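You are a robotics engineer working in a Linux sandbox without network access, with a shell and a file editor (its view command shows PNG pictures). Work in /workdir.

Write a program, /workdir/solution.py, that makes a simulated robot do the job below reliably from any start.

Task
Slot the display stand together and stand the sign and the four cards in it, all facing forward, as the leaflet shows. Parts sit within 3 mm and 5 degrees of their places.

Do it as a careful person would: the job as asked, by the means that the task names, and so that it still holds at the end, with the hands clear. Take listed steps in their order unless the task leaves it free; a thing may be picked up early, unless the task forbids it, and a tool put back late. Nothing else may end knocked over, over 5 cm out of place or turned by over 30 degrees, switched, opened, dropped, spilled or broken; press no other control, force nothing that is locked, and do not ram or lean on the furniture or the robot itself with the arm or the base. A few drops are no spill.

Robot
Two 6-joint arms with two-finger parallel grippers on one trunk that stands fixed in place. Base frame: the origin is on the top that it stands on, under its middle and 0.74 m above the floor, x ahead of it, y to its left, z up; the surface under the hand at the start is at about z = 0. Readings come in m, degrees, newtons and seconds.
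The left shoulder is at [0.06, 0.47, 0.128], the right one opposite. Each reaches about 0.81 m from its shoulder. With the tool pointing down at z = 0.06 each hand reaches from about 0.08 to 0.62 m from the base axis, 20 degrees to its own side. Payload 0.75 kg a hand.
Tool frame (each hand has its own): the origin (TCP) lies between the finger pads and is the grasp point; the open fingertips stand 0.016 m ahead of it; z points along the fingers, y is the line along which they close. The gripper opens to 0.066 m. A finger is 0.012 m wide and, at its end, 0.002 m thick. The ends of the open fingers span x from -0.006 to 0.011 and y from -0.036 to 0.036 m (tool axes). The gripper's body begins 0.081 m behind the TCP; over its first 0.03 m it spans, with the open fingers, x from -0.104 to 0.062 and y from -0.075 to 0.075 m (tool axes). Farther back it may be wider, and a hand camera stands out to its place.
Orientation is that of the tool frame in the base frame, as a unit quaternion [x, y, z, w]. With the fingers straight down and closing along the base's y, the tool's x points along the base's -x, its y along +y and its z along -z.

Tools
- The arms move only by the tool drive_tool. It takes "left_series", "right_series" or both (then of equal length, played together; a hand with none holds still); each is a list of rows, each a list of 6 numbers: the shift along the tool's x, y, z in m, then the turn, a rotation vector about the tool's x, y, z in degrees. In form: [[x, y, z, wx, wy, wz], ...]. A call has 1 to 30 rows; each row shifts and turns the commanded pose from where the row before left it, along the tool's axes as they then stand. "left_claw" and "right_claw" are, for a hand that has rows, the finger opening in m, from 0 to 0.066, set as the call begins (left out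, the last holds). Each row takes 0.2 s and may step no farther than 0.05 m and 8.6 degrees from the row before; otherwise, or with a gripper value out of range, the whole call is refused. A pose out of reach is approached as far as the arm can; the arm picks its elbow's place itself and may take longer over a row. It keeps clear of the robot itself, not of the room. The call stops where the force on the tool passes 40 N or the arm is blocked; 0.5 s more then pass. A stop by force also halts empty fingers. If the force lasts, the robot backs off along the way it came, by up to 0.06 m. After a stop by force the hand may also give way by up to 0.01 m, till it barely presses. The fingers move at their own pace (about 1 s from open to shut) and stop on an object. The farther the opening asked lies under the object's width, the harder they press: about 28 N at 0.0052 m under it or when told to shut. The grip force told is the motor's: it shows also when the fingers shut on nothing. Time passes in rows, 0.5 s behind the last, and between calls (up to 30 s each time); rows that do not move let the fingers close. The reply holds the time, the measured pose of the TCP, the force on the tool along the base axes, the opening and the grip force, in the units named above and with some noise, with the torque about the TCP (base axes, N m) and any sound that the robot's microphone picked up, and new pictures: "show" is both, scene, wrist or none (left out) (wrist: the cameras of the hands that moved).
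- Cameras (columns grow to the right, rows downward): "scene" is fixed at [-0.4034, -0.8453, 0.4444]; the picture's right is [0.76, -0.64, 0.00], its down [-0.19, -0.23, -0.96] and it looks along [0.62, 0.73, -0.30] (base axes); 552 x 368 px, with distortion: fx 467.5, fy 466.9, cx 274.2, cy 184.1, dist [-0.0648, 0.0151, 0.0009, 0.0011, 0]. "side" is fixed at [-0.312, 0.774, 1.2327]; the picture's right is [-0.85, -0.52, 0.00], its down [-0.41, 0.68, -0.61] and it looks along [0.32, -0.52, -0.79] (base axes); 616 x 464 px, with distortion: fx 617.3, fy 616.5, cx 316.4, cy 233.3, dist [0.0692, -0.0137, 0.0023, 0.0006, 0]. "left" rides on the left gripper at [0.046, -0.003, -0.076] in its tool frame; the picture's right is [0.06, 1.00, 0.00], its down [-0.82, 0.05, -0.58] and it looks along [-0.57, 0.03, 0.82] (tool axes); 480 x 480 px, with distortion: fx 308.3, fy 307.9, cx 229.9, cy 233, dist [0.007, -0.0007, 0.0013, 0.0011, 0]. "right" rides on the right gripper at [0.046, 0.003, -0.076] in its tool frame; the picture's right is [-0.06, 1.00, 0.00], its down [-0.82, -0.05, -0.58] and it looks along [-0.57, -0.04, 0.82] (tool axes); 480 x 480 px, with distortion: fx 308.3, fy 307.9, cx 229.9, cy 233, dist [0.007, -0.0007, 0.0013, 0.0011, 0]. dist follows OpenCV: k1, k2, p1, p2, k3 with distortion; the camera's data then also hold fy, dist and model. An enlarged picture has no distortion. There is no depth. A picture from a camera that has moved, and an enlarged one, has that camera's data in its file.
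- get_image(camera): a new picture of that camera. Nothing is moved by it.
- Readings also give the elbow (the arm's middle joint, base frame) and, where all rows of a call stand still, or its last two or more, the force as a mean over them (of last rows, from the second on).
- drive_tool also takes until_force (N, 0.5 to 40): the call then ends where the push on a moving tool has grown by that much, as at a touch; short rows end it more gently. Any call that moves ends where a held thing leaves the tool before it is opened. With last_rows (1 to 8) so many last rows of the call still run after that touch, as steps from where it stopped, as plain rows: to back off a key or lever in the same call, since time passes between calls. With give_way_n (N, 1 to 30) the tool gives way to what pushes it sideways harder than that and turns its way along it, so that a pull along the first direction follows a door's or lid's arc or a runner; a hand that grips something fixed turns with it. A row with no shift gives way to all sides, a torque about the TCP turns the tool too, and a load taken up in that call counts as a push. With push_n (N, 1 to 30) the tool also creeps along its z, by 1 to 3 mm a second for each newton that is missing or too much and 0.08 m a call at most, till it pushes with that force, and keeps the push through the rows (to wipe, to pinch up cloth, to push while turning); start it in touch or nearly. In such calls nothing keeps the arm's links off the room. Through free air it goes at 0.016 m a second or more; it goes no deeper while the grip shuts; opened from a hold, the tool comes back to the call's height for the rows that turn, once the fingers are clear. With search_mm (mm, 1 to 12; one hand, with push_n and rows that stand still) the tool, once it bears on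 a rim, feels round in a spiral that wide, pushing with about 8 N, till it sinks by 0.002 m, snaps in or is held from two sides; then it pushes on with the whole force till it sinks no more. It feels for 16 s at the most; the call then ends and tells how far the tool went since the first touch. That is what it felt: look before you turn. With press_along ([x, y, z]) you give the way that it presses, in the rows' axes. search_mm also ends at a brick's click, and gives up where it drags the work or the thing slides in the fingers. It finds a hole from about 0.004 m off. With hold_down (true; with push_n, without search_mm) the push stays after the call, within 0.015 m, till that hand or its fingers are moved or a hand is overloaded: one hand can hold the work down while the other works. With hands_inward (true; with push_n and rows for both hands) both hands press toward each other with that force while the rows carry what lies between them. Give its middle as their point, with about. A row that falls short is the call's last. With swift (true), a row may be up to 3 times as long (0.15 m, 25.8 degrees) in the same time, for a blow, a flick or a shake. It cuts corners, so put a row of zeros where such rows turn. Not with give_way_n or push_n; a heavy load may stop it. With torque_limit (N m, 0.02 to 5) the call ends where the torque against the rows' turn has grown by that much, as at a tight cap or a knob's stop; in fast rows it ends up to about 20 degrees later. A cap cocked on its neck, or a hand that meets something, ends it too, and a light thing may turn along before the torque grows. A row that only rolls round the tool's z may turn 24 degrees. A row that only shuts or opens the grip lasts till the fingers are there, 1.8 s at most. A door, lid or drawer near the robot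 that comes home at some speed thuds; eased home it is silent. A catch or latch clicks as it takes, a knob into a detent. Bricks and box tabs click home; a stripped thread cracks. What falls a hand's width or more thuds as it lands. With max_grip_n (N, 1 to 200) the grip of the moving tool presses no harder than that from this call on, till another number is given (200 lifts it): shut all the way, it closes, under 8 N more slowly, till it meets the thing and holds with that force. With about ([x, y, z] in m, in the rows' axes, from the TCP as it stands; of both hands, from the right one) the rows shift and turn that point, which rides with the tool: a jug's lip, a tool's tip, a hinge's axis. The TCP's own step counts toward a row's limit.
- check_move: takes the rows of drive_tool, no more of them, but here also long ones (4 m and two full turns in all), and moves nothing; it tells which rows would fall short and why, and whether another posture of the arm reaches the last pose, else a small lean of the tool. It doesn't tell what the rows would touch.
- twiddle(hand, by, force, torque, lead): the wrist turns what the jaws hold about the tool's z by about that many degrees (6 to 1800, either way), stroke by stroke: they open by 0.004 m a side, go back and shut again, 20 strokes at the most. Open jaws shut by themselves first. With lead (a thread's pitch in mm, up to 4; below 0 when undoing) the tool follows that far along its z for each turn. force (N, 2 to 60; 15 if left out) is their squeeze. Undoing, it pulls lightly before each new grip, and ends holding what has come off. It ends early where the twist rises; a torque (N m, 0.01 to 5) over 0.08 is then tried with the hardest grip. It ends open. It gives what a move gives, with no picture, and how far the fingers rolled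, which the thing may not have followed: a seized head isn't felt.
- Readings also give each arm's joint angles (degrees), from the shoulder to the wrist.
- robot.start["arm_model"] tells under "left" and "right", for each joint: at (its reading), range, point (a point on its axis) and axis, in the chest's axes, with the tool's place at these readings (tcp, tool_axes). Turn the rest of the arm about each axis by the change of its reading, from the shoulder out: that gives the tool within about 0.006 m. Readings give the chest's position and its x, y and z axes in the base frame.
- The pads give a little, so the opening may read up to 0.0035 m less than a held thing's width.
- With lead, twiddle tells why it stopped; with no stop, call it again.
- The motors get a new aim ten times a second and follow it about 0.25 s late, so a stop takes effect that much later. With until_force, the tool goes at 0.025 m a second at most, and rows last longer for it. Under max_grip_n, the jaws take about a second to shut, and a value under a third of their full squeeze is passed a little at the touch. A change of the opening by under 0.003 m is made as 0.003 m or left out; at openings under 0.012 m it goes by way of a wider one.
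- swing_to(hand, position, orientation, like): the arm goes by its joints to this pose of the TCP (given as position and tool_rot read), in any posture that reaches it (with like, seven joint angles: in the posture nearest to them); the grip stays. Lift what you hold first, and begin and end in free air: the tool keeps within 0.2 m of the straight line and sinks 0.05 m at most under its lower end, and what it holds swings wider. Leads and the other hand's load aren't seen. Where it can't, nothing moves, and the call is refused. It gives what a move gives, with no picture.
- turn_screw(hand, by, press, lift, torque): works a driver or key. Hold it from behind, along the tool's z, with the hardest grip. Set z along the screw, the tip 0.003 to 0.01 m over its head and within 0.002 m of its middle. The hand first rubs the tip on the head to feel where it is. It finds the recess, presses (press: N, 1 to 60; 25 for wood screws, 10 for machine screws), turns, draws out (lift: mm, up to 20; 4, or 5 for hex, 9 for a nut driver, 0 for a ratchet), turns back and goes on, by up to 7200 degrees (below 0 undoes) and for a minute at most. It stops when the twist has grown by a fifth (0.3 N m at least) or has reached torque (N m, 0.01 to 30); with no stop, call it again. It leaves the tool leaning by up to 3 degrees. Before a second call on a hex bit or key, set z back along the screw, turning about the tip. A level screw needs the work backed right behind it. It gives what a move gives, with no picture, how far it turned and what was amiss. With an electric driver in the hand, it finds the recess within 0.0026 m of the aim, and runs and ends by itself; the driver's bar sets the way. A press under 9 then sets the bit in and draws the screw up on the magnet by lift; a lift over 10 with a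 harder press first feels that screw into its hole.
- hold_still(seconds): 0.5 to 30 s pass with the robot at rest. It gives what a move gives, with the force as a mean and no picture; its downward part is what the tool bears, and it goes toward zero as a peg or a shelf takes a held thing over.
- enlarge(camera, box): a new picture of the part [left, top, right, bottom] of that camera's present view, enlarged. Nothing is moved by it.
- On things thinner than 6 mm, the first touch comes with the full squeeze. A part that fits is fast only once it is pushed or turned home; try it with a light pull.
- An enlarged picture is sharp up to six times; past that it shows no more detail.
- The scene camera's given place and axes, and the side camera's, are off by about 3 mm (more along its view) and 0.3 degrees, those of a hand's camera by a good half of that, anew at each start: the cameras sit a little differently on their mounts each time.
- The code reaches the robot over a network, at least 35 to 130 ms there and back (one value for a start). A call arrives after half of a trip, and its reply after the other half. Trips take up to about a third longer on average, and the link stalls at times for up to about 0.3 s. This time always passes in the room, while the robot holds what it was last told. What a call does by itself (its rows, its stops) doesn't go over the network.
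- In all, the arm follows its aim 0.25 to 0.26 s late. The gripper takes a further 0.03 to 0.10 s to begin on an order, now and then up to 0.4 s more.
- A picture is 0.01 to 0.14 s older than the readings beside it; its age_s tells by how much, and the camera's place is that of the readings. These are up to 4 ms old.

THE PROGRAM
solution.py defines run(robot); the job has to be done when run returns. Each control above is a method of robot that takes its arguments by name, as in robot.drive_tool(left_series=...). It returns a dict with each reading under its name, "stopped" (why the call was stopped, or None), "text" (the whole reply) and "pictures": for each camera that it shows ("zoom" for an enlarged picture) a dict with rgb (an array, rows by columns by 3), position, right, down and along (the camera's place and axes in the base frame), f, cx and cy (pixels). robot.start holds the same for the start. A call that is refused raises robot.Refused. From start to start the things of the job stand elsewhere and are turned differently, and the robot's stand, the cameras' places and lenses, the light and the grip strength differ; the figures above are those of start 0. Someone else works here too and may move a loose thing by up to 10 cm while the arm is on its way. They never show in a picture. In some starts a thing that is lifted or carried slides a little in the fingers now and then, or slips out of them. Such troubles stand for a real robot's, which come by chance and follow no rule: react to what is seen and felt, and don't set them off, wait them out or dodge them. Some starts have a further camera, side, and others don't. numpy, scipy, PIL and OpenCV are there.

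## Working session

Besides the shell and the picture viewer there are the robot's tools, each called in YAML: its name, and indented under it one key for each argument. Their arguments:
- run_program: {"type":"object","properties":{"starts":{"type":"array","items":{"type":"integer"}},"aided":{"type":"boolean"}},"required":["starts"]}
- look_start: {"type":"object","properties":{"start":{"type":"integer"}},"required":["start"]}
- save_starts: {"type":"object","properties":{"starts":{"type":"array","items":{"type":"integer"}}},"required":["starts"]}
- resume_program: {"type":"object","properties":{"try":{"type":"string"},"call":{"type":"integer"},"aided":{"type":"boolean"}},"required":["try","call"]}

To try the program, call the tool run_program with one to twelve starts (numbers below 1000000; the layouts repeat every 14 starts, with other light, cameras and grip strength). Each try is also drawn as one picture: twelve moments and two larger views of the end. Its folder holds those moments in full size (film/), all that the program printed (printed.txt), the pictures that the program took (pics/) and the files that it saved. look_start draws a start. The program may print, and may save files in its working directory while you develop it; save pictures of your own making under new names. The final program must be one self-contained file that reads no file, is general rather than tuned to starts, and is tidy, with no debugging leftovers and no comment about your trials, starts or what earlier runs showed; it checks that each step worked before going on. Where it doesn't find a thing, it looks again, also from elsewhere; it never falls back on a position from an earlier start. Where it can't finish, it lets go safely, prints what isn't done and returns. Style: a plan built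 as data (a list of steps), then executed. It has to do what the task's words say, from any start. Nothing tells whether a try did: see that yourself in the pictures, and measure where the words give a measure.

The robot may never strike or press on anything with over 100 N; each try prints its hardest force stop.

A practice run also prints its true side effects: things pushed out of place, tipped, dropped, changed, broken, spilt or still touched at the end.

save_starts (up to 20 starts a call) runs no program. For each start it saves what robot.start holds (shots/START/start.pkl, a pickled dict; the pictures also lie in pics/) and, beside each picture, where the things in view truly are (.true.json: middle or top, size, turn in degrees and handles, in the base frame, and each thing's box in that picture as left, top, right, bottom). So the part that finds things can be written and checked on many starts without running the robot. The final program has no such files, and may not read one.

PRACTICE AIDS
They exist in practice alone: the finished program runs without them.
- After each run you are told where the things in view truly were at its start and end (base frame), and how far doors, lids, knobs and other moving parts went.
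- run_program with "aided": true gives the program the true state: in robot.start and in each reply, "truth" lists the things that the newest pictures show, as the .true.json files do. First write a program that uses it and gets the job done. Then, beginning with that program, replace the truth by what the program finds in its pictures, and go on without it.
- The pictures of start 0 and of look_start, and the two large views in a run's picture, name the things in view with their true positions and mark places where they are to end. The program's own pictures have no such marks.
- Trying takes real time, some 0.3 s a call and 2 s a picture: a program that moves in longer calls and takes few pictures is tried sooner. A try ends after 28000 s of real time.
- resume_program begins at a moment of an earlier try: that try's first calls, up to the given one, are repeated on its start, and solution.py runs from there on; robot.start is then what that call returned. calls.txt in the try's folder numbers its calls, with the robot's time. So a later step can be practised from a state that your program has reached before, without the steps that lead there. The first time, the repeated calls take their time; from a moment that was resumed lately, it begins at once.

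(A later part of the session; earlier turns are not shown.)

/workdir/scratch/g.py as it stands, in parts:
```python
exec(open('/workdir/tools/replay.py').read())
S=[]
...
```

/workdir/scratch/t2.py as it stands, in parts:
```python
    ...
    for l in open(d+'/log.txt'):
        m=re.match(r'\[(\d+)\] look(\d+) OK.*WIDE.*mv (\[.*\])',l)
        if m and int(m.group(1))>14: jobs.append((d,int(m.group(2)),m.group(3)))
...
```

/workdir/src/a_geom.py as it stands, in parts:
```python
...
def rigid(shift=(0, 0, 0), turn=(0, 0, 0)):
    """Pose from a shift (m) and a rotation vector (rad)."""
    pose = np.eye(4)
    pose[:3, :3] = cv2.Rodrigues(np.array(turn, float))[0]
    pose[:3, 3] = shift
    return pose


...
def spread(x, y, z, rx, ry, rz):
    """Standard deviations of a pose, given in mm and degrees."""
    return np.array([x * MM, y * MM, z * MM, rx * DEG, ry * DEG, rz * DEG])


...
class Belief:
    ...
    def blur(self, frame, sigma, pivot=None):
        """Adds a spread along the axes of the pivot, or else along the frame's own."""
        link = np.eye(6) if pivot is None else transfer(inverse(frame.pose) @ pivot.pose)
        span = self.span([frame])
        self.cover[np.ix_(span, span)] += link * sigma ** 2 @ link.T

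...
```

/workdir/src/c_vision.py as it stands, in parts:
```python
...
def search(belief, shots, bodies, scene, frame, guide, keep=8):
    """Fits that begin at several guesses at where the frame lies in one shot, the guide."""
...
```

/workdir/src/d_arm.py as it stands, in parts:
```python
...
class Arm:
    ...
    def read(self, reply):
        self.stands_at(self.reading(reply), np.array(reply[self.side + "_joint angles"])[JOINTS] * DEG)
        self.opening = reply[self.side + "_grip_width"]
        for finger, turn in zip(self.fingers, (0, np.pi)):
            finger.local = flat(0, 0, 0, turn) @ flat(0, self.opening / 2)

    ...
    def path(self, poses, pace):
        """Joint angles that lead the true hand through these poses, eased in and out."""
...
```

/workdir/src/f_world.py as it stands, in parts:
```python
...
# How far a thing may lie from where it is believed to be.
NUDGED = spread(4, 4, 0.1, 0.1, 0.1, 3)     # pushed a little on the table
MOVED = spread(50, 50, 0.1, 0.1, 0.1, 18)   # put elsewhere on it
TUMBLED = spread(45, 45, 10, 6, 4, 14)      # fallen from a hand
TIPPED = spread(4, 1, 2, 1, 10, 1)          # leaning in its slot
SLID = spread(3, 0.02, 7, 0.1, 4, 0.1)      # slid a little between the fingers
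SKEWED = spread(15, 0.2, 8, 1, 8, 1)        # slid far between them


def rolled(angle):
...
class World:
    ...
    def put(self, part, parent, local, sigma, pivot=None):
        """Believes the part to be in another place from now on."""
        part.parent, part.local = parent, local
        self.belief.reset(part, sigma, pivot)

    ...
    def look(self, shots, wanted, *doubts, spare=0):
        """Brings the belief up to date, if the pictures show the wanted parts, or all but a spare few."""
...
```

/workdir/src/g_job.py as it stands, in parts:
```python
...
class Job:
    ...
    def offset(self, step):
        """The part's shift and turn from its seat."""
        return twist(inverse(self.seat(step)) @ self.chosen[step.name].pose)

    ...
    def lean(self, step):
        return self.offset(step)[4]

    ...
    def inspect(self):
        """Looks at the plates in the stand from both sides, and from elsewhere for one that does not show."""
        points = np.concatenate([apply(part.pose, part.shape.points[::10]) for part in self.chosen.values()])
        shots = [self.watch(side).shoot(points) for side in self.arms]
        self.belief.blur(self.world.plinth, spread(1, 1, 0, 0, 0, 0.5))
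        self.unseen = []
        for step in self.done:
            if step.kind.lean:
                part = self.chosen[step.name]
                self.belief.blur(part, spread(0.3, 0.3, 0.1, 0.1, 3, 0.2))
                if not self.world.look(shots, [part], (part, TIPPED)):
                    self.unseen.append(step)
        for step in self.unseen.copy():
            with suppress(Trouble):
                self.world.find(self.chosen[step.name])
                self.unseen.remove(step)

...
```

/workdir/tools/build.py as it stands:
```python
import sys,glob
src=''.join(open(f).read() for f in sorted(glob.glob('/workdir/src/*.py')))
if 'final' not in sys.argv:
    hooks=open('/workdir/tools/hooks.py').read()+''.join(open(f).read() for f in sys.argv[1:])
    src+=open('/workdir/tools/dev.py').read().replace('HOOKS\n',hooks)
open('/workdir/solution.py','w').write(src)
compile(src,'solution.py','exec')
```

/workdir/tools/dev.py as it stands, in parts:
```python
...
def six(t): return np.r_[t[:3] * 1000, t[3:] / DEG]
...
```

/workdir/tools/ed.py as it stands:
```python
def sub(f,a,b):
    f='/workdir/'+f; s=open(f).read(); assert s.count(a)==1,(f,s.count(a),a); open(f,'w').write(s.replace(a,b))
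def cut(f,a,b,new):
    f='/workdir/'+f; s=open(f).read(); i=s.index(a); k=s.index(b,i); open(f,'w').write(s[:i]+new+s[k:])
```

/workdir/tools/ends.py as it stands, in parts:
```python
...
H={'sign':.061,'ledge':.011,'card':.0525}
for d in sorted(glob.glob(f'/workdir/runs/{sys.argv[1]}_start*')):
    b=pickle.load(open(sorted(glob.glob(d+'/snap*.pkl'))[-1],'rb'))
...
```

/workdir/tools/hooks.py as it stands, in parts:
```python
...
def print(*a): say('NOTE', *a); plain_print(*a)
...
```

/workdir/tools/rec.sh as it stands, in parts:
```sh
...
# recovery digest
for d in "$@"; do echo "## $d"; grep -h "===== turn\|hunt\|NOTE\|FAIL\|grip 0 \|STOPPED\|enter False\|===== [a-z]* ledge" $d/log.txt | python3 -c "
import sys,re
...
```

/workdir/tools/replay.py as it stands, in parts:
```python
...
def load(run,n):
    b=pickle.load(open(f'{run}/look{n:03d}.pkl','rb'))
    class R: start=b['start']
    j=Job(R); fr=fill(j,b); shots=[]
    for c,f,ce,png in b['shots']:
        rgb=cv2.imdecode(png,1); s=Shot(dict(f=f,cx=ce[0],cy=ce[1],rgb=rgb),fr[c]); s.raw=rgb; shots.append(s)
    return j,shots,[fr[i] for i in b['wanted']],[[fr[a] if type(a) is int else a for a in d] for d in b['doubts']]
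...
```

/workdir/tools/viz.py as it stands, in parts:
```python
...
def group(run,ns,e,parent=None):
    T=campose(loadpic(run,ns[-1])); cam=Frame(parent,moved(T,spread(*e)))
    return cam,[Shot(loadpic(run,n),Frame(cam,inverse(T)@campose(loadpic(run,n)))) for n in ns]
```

View /workdir/scratch/m.jpg

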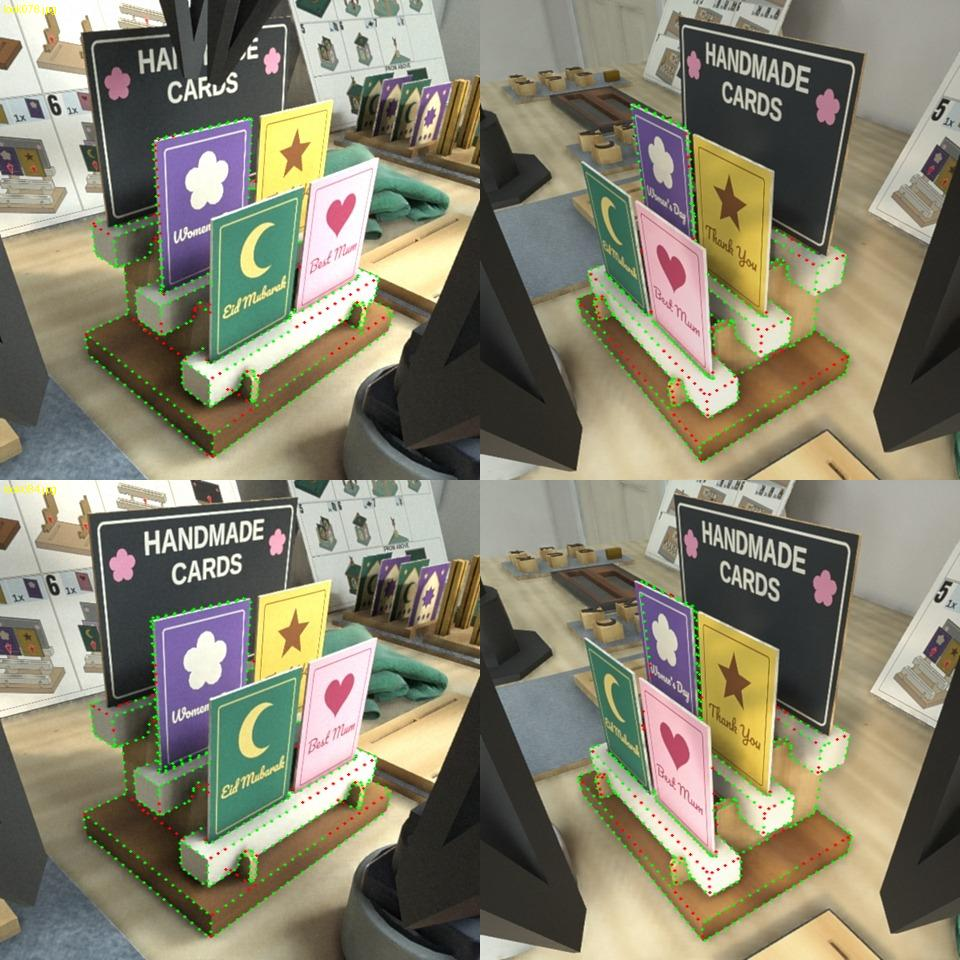

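```bash
cd /workdir && cat > scratch/insp.py <<'E'
exec(open('/workdir/tools/replay.py').read())
LEANING = spread(0.3, 0.5, 0.3, 0.2, 3, 0.2)
for d in sorted(glob.glob(f'/workdir/runs/{sys.argv[1]}_start*')):
    L=open(d+'/log.txt').read().split('\n')
    for i,l in enumerate(L):
        if 'leans' in l:
            ns=[int(re.search(r'look(\d+)',x).group(1)) for x in L[i-5:i] if ' look' in x]
            if len(ns)<5: continue
            j,shots,wanted,doubts=load(d,ns[0]); out=[]
            for s in j.done:
                if s.kind.lean:
                    p=j.chosen[s.name]
                    j.world.put(p,p.parent,rigid(s.seat,(0,j.lean(s),0)),LEANING)
                    ok=j.world.look(shots,[p],(p,2*LEANING))
                    o=six(j.offset(s)); out.append(f"{o[4]:5.1f}{'' if ok else '!'}({o[0]:4.1f},{o[1]:4.1f})")
            print(d[-2:],list(eval(l[l.index('{'):]).values()),' '.join(out),flush=True)
E
timeout 560 python3 scratch/insp.py 029
```

```text
69 [-5.6, 6.2, 1.4, 3.5, -0.3]  -5.3( 0.1, 0.5)   5.3(-0.0,-0.1)   0.5(-0.0, 0.1)   3.4(-0.1, 0.1)  -0.1( 0.1, 0.5)
69 [-0.0, 6.2, 1.3, 3.9, -0.2]   0.1(-0.1, 0.6)   5.5(-0.1,-0.2)   0.6(-0.0, 0.0)   3.8(-0.2,-0.0)  -0.1( 0.1, 0.3)
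69 [-0.2, 6.2, 1.1, -0.7, -0.3]  -0.2(-0.1, 0.4)   5.4(-0.1, 0.0)   0.5(-0.1, 0.1)  -0.8(-0.1, 0.1)  -0.1( 0.0, 0.4)
69 [1.4, 6.4, 0.7, -0.5, -0.3]   1.4(-0.1, 0.3)   5.5(-0.1,-0.0)   0.4(-0.2, 0.1)  -0.6(-0.1,-0.0)  -0.2( 0.1, 0.4)
69 [2.0, 0.4, 0.4, -0.5, -0.3]   1.8(-0.1, 0.5)   0.3(-0.0,-0.1)   0.1(-0.1, 0.1)  -0.6(-0.1, 0.0)  -0.2( 0.0, 0.3)
69 [-1.0, 0.4, 0.3, -0.6, -0.4]  -1.1(-0.2, 0.5)   0.1(-0.0,-0.2)   0.0(-0.1, 0.1)  -0.7(-0.1,-0.0)  -0.2(-0.0, 0.3)
70 [-1.6, -0.4, 0.4, 2.6, 0.1]  -2.2(-0.2,-0.6)   0.5( 0.3,-0.5)   0.1(-0.1, 0.6)   1.8(-0.1,-0.0)   0.1( 0.0, 0.4)
70 [0.9, -0.1, 0.3, 3.0, 0.2]   1.1( 0.0,-0.5)   0.6( 0.3,-0.6)   0.2(-0.1, 0.4)   2.3(-0.0,-0.2)   0.3(-0.0, 0.4)
70 [1.1, -0.0, 0.3, 0.2, 0.3]   0.7(-0.3,-0.6)   0.7( 0.3,-0.5)   0.2(-0.2, 0.0)   0.1(-0.2,-0.2)   0.3( 0.0, 0.4)
71 [-0.4, -0.4, 0.3, -0.3, 0.9]  -0.4(-0.2,-0.7)   0.4( 0.1, 0.7)   0.6( 0.0, 0.0)  -0.1( 0.1, 0.5)   0.8( 0.1, 0.2)
72 [0.0, 0.4, -5.0, 2.1, -0.3]  -0.2(-0.1,-0.5)   0.5(-0.1, 0.0)  -4.9( 0.1, 0.2)   2.3( 0.1,-0.1)  -0.3(-0.0,-0.1)
72 [0.0, 0.5, -4.9, -0.1, -0.0]  -0.1(-0.2,-0.5)   0.5( 0.1,-0.1)  -4.9( 0.1,-0.1)  -0.1( 0.0,-0.2)  -0.0( 0.2,-0.3)
72 [0.2, 0.4, 0.3, -0.2, -0.3]   0.0(-0.5,-0.7)   0.5( 0.1,-0.2)   0.4( 0.2, 0.3)  -0.2( 0.0,-0.1)  -0.2( 0.3,-0.2)
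73 [-5.2, 0.1, 0.5, -0.4, 2.2]  -5.1(-0.1, 0.2)   0.2( 0.1, 0.3)   0.5( 0.0, 0.4)  -0.5(-0.0, 0.6)   2.1( 0.0, 0.4)
73 [0.7, 0.2, 0.3, -0.5, 2.8]   0.8(-0.1, 0.2)   0.2( 0.2, 0.3)   0.5( 0.0, 0.4)  -0.5(-0.0, 0.6)   2.8(-0.1, 0.6)
73 [0.9, 0.1, 0.3, -0.4, -0.3]   0.9(-0.2, 0.2)   0.3( 0.1, 0.3)   0.3( 0.1, 0.3)  -0.5(-0.1, 0.5)  -0.4(-0.1, 0.5)
74 [-5.1, -0.1, 0.2, 4.9, -0.3]  -4.9( 0.1, 0.1)   0.3(-0.1,-0.9)   0.3( 0.0, 0.5)   4.8(-0.1, 0.3)  -0.4( 0.1, 0.4)
74 [1.5, -0.0, 0.1, 4.9, -0.3]   1.4( 0.1,-0.1)   0.4(-0.1,-0.9)   0.3(-0.1, 0.4)   4.9(-0.0, 0.1)  -0.2( 0.1, 0.5)
74 [1.4, 0.1, 0.0, -0.2, -0.2]   1.3(-0.1,-0.3)   0.7( 0.1,-1.2)   0.1( 0.0, 0.4)  -0.3(-0.2, 0.4)  -0.1(-0.1, 0.3)
74 [-1.1, 0.0, -0.0, -0.3, -0.2]  -1.2(-0.2,-0.1)   0.4(-0.1,-0.8)   0.3(-0.0, 0.4)  -0.4(-0.1, 0.3)  -0.2( 0.0, 0.4)
75 [-5.3, -0.1, -0.0, -0.1, -0.2]  -5.2(-0.1,-0.2)   0.1( 0.1, 0.6)   0.4( 0.0, 0.6)  -0.1( 0.2, 0.6)  -0.0( 0.3, 0.1)
75 [1.5, -0.1, 0.0, -0.1, -0.2]   1.4(-0.2,-0.1)   0.1( 0.1, 0.6)   0.5( 0.0, 0.6)  -0.0( 0.1, 0.5)   0.1( 0.2, 0.1)
75 [-0.6, -0.0, 0.1, -0.1, -0.2]  -0.9(-0.4,-0.0)   0.1( 0.1, 0.5)   0.5( 0.0, 0.5)  -0.0( 0.1, 0.5)   0.0( 0.2, 0.0)
76 [-0.2, 2.6, -0.3, 2.6, 1.6]  -0.1(-0.1,-0.7)   3.2( 0.2,-0.8)   0.1( 0.1, 0.4)   2.7( 0.1,-0.1)   1.6( 0.1, 0.8)
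76 [-0.1, 2.9, -0.3, 2.8, -0.4]  -0.0(-0.1,-0.6)   3.5( 0.1,-0.6)   0.2( 0.1, 0.4)   2.9( 0.0, 0.0)  -0.4(-0.2, 0.7)
76 [0.0, 3.6, -0.5, -0.4, -0.4]   0.0(-0.1,-0.8)   4.0( 0.1,-0.9)   0.0( 0.2, 0.2)  -0.4( 0.0,-0.2)  -0.5(-0.0, 0.5)
76 [1.7, -0.1, -0.4, -0.4, -0.5]   1.7(-0.2,-0.6)   0.3( 0.6,-1.1)   0.1( 0.2, 0.4)  -0.4( 0.0,-0.2)  -0.5(-0.0, 0.6)
76 [-3.3, -0.2, -0.4, -0.5, -0.5]  -3.2(-0.1,-0.6)   0.1( 0.0,-0.3)   0.2( 0.2, 0.4)  -0.4( 0.0,-0.2)  -0.4(-0.0, 0.5)
76 [1.0, -0.1, -0.3, -0.4, -0.5]   1.1(-0.1,-0.5)   0.1( 0.0,-0.4)   0.2( 0.2, 0.4)  -0.3( 0.0,-0.3)  -0.5( 0.0, 0.5)
77 [5.5, -0.1, 0.4, -0.1, 0.0]   5.5(-0.4,-0.5)   0.1(-0.0, 0.1)  -0.0(-0.1, 0.5)  -0.3(-0.2, 0.2)   0.2( 0.1, 0.2)
77 [3.1, -0.1, 0.3, -0.1, -0.2]   3.2(-0.3,-0.5)   0.1( 0.0, 0.1)   0.0(-0.2, 0.6)  -0.3(-0.2, 0.2)  -0.0( 0.1, 0.2)
77 [-2.8, 0.0, 0.3, -0.1, -0.2]  -2.6(-0.2,-0.5)   0.2( 0.0, 0.0)   0.0(-0.1, 0.5)  -0.3(-0.2, 0.1)  -0.1( 0.1, 0.1)
77 [0.6, 0.1, 0.2, -0.1, -0.3]   0.5(-0.1,-0.3)   0.4(-0.1,-0.0)   0.1(-0.2, 0.6)  -0.3(-0.2, 0.1)  -0.1( 0.1, 0.1)
78 [-5.2, 0.0, 0.3, -0.2, 1.0]  -5.1( 0.0, 0.2)   0.5( 0.1, 0.2)   0.3( 0.1, 0.7)  -0.1( 0.2, 0.8)   1.1( 0.0,-0.0)
78 [-4.9, 0.0, 0.2, -0.3, 1.2]  -5.0( 0.0, 0.2)   0.6( 0.1, 0.2)   0.4( 0.0, 0.6)  -0.1( 0.2, 0.6)   1.3( 0.1,-0.1)
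78 [0.2, 0.1, 0.1, -0.3, 1.6]   0.2(-0.0, 0.4)   0.7( 0.1, 0.1)   0.3( 0.1, 0.5)  -0.2( 0.3, 0.6)   1.8(-0.0,-0.1)
78 [0.2, 0.1, 0.1, -0.3, -0.2]   0.2(-0.1, 0.3)   0.6( 0.0, 0.2)   0.4( 0.1, 0.6)  -0.1( 0.3, 0.4)  -0.3( 0.1,-0.1)
79 [1.8, 5.7, 0.3, -0.3, -0.6]   1.8(-0.3,-0.3)   5.5( 0.1, 0.1)   0.6( 0.0, 0.7)  -0.3(-0.2, 0.7)  -0.4( 0.1, 0.3)
79 [2.0, 0.2, 0.2, -0.3, -0.2]   1.8(-0.2,-0.2)   0.0( 0.0, 0.3)   0.4( 0.1, 0.6)  -0.4(-0.1, 0.5)  -0.0(-0.0, 0.2)
79 [-0.6, 0.2, 0.3, -0.3, -0.2]  -0.8(-0.4,-0.2)   0.2(-0.1, 0.3)   0.5( 0.0, 0.6)  -0.4(-0.1, 0.5)  -0.1( 0.1, 0.1)
80 [2.1, -4.9, -4.2, -0.2, 0.1]   2.3(-0.1, 0.2)  -4.7( 0.2, 0.0)  -4.2( 0.0, 0.1)  -0.3(-0.2, 0.2)   0.1(-0.1, 0.4)
80 [2.3, -4.9, 0.6, -0.2, -0.1]   2.4(-0.1, 0.2)  -4.6( 0.1,-0.0)   0.7(-0.0, 0.2)  -0.4(-0.2, 0.1)  -0.1(-0.0, 0.4)
80 [2.6, 0.9, 0.7, -0.2, -0.2]   2.6(-0.2, 0.2)   0.8( 0.0, 0.0)   0.7(-0.0, 0.2)  -0.5(-0.2, 0.1)  -0.2(-0.0, 0.4)
80 [-1.0, 0.3, 0.7, -0.3, -0.2]  -1.1(-0.1, 0.3)   0.9( 0.0,-0.0)   0.7(-0.0, 0.2)  -0.5(-0.2, 0.1)  -0.2(-0.1, 0.5)
```

```bash
cd /workdir && python3 - <<'E'
import sys; sys.path.insert(0,'tools')
from ed import sub
sub('src/f_world.py','''NUDGED = spread(4, 4, 0.1, 0.1, 0.1, 3)     # pushed a little on the table
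MOVED = spread(50, 50, 0.1, 0.1, 0.1, 18)   # put elsewhere on it
TUMBLED = spread(45, 45, 10, 6, 4, 14)      # fallen from a hand
TIPPED = spread(4, 1, 2, 1, 10, 1)          # leaning in its slot
SLID = spread(3, 0.02, 7, 0.1, 4, 0.1)      # slid a little between the fingers
SKEWED = spread(15, 0.2, 8, 1, 8, 1)        # slid far between them
''','''NUDGED = spread(4, 4, 0.1, 0.1, 0.1, 3)         # pushed a little on the table
MOVED = spread(50, 50, 0.1, 0.1, 0.1, 18)       # put elsewhere on it
TUMBLED = spread(45, 45, 10, 6, 4, 14)          # fallen from a hand
LEANING = spread(0.3, 0.5, 0.3, 0.2, 3, 0.2)    # leaning in its slot
TIPPED = spread(4, 1, 2, 1, 10, 1)              # leaning in or beside it
SLID = spread(3, 0.02, 7, 0.1, 4, 0.1)          # slid a little between the fingers
SKEWED = spread(15, 0.2, 8, 1, 8, 1)            # slid far between them
''')
sub('src/g_job.py','''                self.belief.blur(part, spread(0.3, 0.3, 0.1, 0.1, 3, 0.2))
                if not self.world.look(shots, [part], (part, TIPPED)):
''','''                self.world.put(part, part.parent, rigid(step.seat, (0, self.lean(step), 0)), LEANING)
                if not self.world.look(shots, [part], (part, 2 * LEANING)):
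''')
E
python3 tools/build.py; grep -n "look36\|look38\|look39" -A1 runs/029_start74/log.txt | cut -c1-200;  sed -n '/===== sign/,/===== purple/p' runs/029_start74/log.txt | grep -v "move\|lower" | cut -c1-200 | head -50
```

```text
186:[215] look36 OK 1.4s z2=22 WIDE plin:50/27 chee:75/39 chee:64/66 ledg:62/85 *ledg:63/184 ledg:63/207 *sign:82/183 mv [0.6, 0.8, -0.1, 0.8, -0.1, -0.0]
187-[215]   offset [2.2, -0.2, 12.2, 0.2, 0.3, -0.2] inhand [0.1, 3.3, 2.0, 0.8, -0.1, 0.1]
--
205:[240] look38 OK 1.5s z2=47 WIDE plin:44/28 chee:57/41 chee:50/57 ledg:60/87 ledg:62/184 *ledg:61/207 *sign:82/187 mv [0.1, 0.9, 0.1, 0.8, 0.3, -0.0]
206-[240]   offset [2.2, -0.9, 12.3, 0.3, 0.4, -0.1] inhand [-0.2, 3.3, 2.5, 1.7, 0.0, 0.1]
--
210:[245] look39 OK 1.7s z2=42 WIDE plin:48/27 chee:81/45 chee:69/67 ledg:64/85 ledg:64/195 *ledg:62/236 *sign:78/185 mv [-0.8, 1.0, 0.1, 0.2, -0.1, 0.0]
211-[245]   offset [2.1, 4.0, 18.4, 0.2, -0.1, -0.1] inhand [-0.4, 5.4, 2.2, 1.9, 0.1, 0.1]
[176] ===== sign
[178] look33 OK 1.2s z2=19 plin:65/47 chee:56/30 chee:54/24 ledg:72/72 ledg:73/70 ledg:71/62 *sign:75/55 yell:69/24 gree:86/19 mv [-1.8, -0.3, -0.4, -0.3, 0.2, -0.4]
[182]   grip 0 0.0006 32.9
[185]   grip 0.066 0.066 0.1
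[188] look34 OK 2.0s z2=8 plin:60/29 chee:85/39 chee:70/56 ledg:67/95 ledg:65/182 *ledg:69/225 *sign:84/179 mv [-0.2, 0.2, -1.6, -0.2, 0.3, 0.1]
[188]   offset [-12.4, -10.9, 27.4, -1.2, 0.0, 0.2] inhand [-0.3, 2.5, 0.8, 0.1, 0.1, 0.0]
[192] look35 OK 1.3s z2=2 plin:45/24 chee:83/43 chee:72/63 ledg:64/75 ledg:65/187 *ledg:63/231 *sign:83/185 mv [0.2, -0.1, 0.2, 0.0, 0.1, -0.0]
[192]   offset [2.3, 2.6, 20.4, 0.7, -0.2, 0.1] inhand [-0.4, 2.5, 1.3, 0.2, 0.2, 0.0]
[196]   line_up [-0.1, -0.6, -0.1, -0.1, -0.0, 0.1] z 4.3
[203]   line_up [-0.8, -0.8, -0.1, -0.2, 0.1, 0.1] z 0.3
[206]   line_up [0.3, 0.6, 0.1, 0.1, -0.1, 0.1] z 0.3
[209]   line_up [0.0, -0.6, -0.1, -0.1, 0.0, -0.1] z 0.1
[210]   line_up [0.4, 0.6, 0.1, 0.1, -0.1, -0.1] z 0.1
[212]   line_up [0.2, 0.1, 0.0, 0.0, -0.0, 0.0] z 0.1
[215] look36 OK 1.4s z2=22 WIDE plin:50/27 chee:75/39 chee:64/66 ledg:62/85 *ledg:63/184 ledg:63/207 *sign:82/183 mv [0.6, 0.8, -0.1, 0.8, -0.1, -0.0]
[215]   offset [2.2, -0.2, 12.2, 0.2, 0.3, -0.2] inhand [0.1, 3.3, 2.0, 0.8, -0.1, 0.1]
[215]   enter False 0
[222] look37 OK 1.4s z2=8 plin:43/27 chee:82/43 chee:68/63 ledg:67/82 ledg:63/186 *ledg:66/217 *sign:78/184 mv [-0.3, 0.5, -0.0, 0.0, 0.0, -0.0]
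[222]   offset [0.2, 1.7, 20.1, -0.0, -0.1, -0.0] inhand [-0.1, 3.7, 2.1, 0.9, -0.0, 0.1]
[228]   line_up [-1.6, -1.0, -0.2, -0.2, 0.3, 0.1] z 7.7
[231]   line_up [-0.4, -0.2, -0.0, -0.0, 0.1, -0.0] z 0.2
[233]   line_up [-0.0, -0.5, -0.1, -0.1, -0.0, 0.1] z 0.2
[234]   line_up [0.2, 0.2, 0.0, 0.0, -0.1, 0.1] z 0.1
[235]   line_up [0.2, 0.3, 0.1, 0.1, -0.1, 0.2] z 0.1
[237]   line_up [-0.2, 0.4, 0.1, 0.1, 0.0, 0.2] z 0.0
[240] look38 OK 1.5s z2=47 WIDE plin:44/28 chee:57/41 chee:50/57 ledg:60/87 ledg:62/184 *ledg:61/207 *sign:82/187 mv [0.1, 0.9, 0.1, 0.8, 0.3, -0.0]
[240]   offset [2.2, -0.9, 12.3, 0.3, 0.4, -0.1] inhand [-0.2, 3.3, 2.5, 1.7, 0.0, 0.1]
[240]   enter False 0
[245] look39 OK 1.7s z2=42 WIDE plin:48/27 chee:81/45 chee:69/67 ledg:64/85 ledg:64/195 *ledg:62/236 *sign:78/185 mv [-0.8, 1.0, 0.1, 0.2, -0.1, 0.0]
[245]   offset [2.1, 4.0, 18.4, 0.2, -0.1, -0.1] inhand [-0.4, 5.4, 2.2, 1.9, 0.1, 0.1]
[248]   line_up [0.1, -0.2, -0.0, -0.0, -0.0, 0.0] z 5.4
[249]   line_up [0.0, 0.7, 0.1, 0.1, -0.0, 0.0] z -1.6
[252]   line_up [-0.0, -0.3, -0.0, -0.1, -0.0, 0.1] z -2.5
[256] look40 OK 1.3s z2=8 plin:48/31 chee:88/35 chee:65/47 ledg:61/97 *ledg:62/190 ledg:72/158 *sign:85/157 mv [0.2, 0.2, 0.1, -0.0, -0.2, 0.0]
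[256]   offset [0.0, -0.5, 0.2, -0.1, -0.2, 0.0] inhand [-0.4, 5.7, 2.3, 2.0, 0.1, 0.1]
[256]   enter True 0.0013
[257]   grip 0.0065 0.0071 0.1
[258]   grip 0.018 0.0183 0.0
[261] look41 OK 0.3s z2=9 plin:48/23 chee:84/36 chee:67/61 ledg:68/78 *ledg:66/178 ledg:61/147 *sign:82/203 mv [0.3, -0.3, -0.0, 0.1, -5.0, 0.0]
[261]   offset [0.2, -0.4, -0.0, 0.1, -5.0, 0.0]
[261] ===== purple card
```

```bash
cd /workdir && sed -n '/===== sign/,/===== purple/p' runs/029_start74/log.txt | sed -n '12,50p' | cut -c1-150
```

```text
[188] look34 OK 2.0s z2=8 plin:60/29 chee:85/39 chee:70/56 ledg:67/95 ledg:65/182 *ledg:69/225 *sign:84/179 mv [-0.2, 0.2, -1.6, -0.2, 0.3, 0.1]
[188]   offset [-12.4, -10.9, 27.4, -1.2, 0.0, 0.2] inhand [-0.3, 2.5, 0.8, 0.1, 0.1, 0.0]
[189]   move right [206.7, -11.1, 227.3] err [0.4, -1.1, -1.3, 0.1, -0.2, 0.2]
[190]   move right [207.7, -11.0, 222.4] err [-2.1, -0.7, -1.7, 0.2, -0.7, -0.2]
[192] look35 OK 1.3s z2=2 plin:45/24 chee:83/43 chee:72/63 ledg:64/75 ledg:65/187 *ledg:63/231 *sign:83/185 mv [0.2, -0.1, 0.2, 0.0, 0.1, -0.0]
[192]   offset [2.3, 2.6, 20.4, 0.7, -0.2, 0.1] inhand [-0.4, 2.5, 1.3, 0.2, 0.2, 0.0]
[196]   line_up [-0.1, -0.6, -0.1, -0.1, -0.0, 0.1] z 4.3
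[197]   lower [1.5, 0.4, 3.7, -0.5, 0.1, -0.1] goal z 106.2
[203]   line_up [-0.8, -0.8, -0.1, -0.2, 0.1, 0.1] z 0.3
[204]   lower [1.5, 1.8, 4.2, -0.3, 0.1, -0.0] goal z 105.2
[206]   line_up [0.3, 0.6, 0.1, 0.1, -0.1, 0.1] z 0.3
[207]   lower [-0.1, -1.4, 5.3, -0.9, 0.5, 0.3] goal z 104.2
[209]   line_up [0.0, -0.6, -0.1, -0.1, 0.0, -0.1] z 0.1
[210]   lower [-0.4, -0.6, 6.1, -0.8, 0.6, 0.1] goal z 103.2
[210]   line_up [0.4, 0.6, 0.1, 0.1, -0.1, -0.1] z 0.1
[211]   lower [-0.1, -0.8, 7.1, -0.9, 0.5, 0.1] goal z 102.2
[212]   line_up [0.2, 0.1, 0.0, 0.0, -0.0, 0.0] z 0.1
[213]   lower [-0.1, 0.5, 8.1, -0.7, 0.7, -0.2] goal z 101.2
[215] look36 OK 1.4s z2=22 WIDE plin:50/27 chee:75/39 chee:64/66 ledg:62/85 *ledg:63/184 ledg:63/207 *sign:82/183 mv [0.6, 0.8, -0.1, 0.8, -0.1, -0.0]
[215]   offset [2.2, -0.2, 12.2, 0.2, 0.3, -0.2] inhand [0.1, 3.3, 2.0, 0.8, -0.1, 0.1]
[215]   enter False 0
[219]   move right [206.4, -9.5, 226.2] err [-0.5, 0.1, -0.6, -0.0, 0.0, 0.1]
[220]   move right [207.4, -9.4, 221.2] err [-1.0, 0.7, -1.8, 0.0, -0.1, -0.1]
[222] look37 OK 1.4s z2=8 plin:43/27 chee:82/43 chee:68/63 ledg:67/82 ledg:63/186 *ledg:66/217 *sign:78/184 mv [-0.3, 0.5, -0.0, 0.0, 0.0, -0.0]
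[222]   offset [0.2, 1.7, 20.1, -0.0, -0.1, -0.0] inhand [-0.1, 3.7, 2.1, 0.9, -0.0, 0.1]
[228]   line_up [-1.6, -1.0, -0.2, -0.2, 0.3, 0.1] z 7.7
[229]   lower [0.8, -0.8, 3.3, -0.9, 0.2, 0.0] goal z 106.2
[231]   line_up [-0.4, -0.2, -0.0, -0.0, 0.1, -0.0] z 0.2
[232]   lower [0.8, 1.1, 4.3, -0.6, 0.4, -0.0] goal z 105.2
[233]   line_up [-0.0, -0.5, -0.1, -0.1, -0.0, 0.1] z 0.2
[234]   lower [-0.2, -0.2, 5.1, -0.8, 0.6, -0.1] goal z 104.2
[234]   line_up [0.2, 0.2, 0.0, 0.0, -0.1, 0.1] z 0.1
[235]   lower [-0.2, -0.3, 6.1, -0.9, 0.7, -0.2] goal z 103.2
[235]   line_up [0.2, 0.3, 0.1, 0.1, -0.1, 0.2] z 0.1
[236]   lower [-0.3, -1.2, 7.0, -1.1, 0.7, -0.1] goal z 102.2
[237]   line_up [-0.2, 0.4, 0.1, 0.1, 0.0, 0.2] z 0.0
[238]   lower [1.1, 1.8, 8.2, -0.6, 0.5, -0.1] goal z 101.2
[240] look38 OK 1.5s z2=47 WIDE plin:44/28 chee:57/41 chee:50/57 ledg:60/87 ledg:62/184 *ledg:61/207 *sign:82/187 mv [0.1, 0.9, 0.1, 0.8, 0.3, -0.0]
[240]   offset [2.2, -0.9, 12.3, 0.3, 0.4, -0.1] inhand [-0.2, 3.3, 2.5, 1.7, 0.0, 0.1]
```

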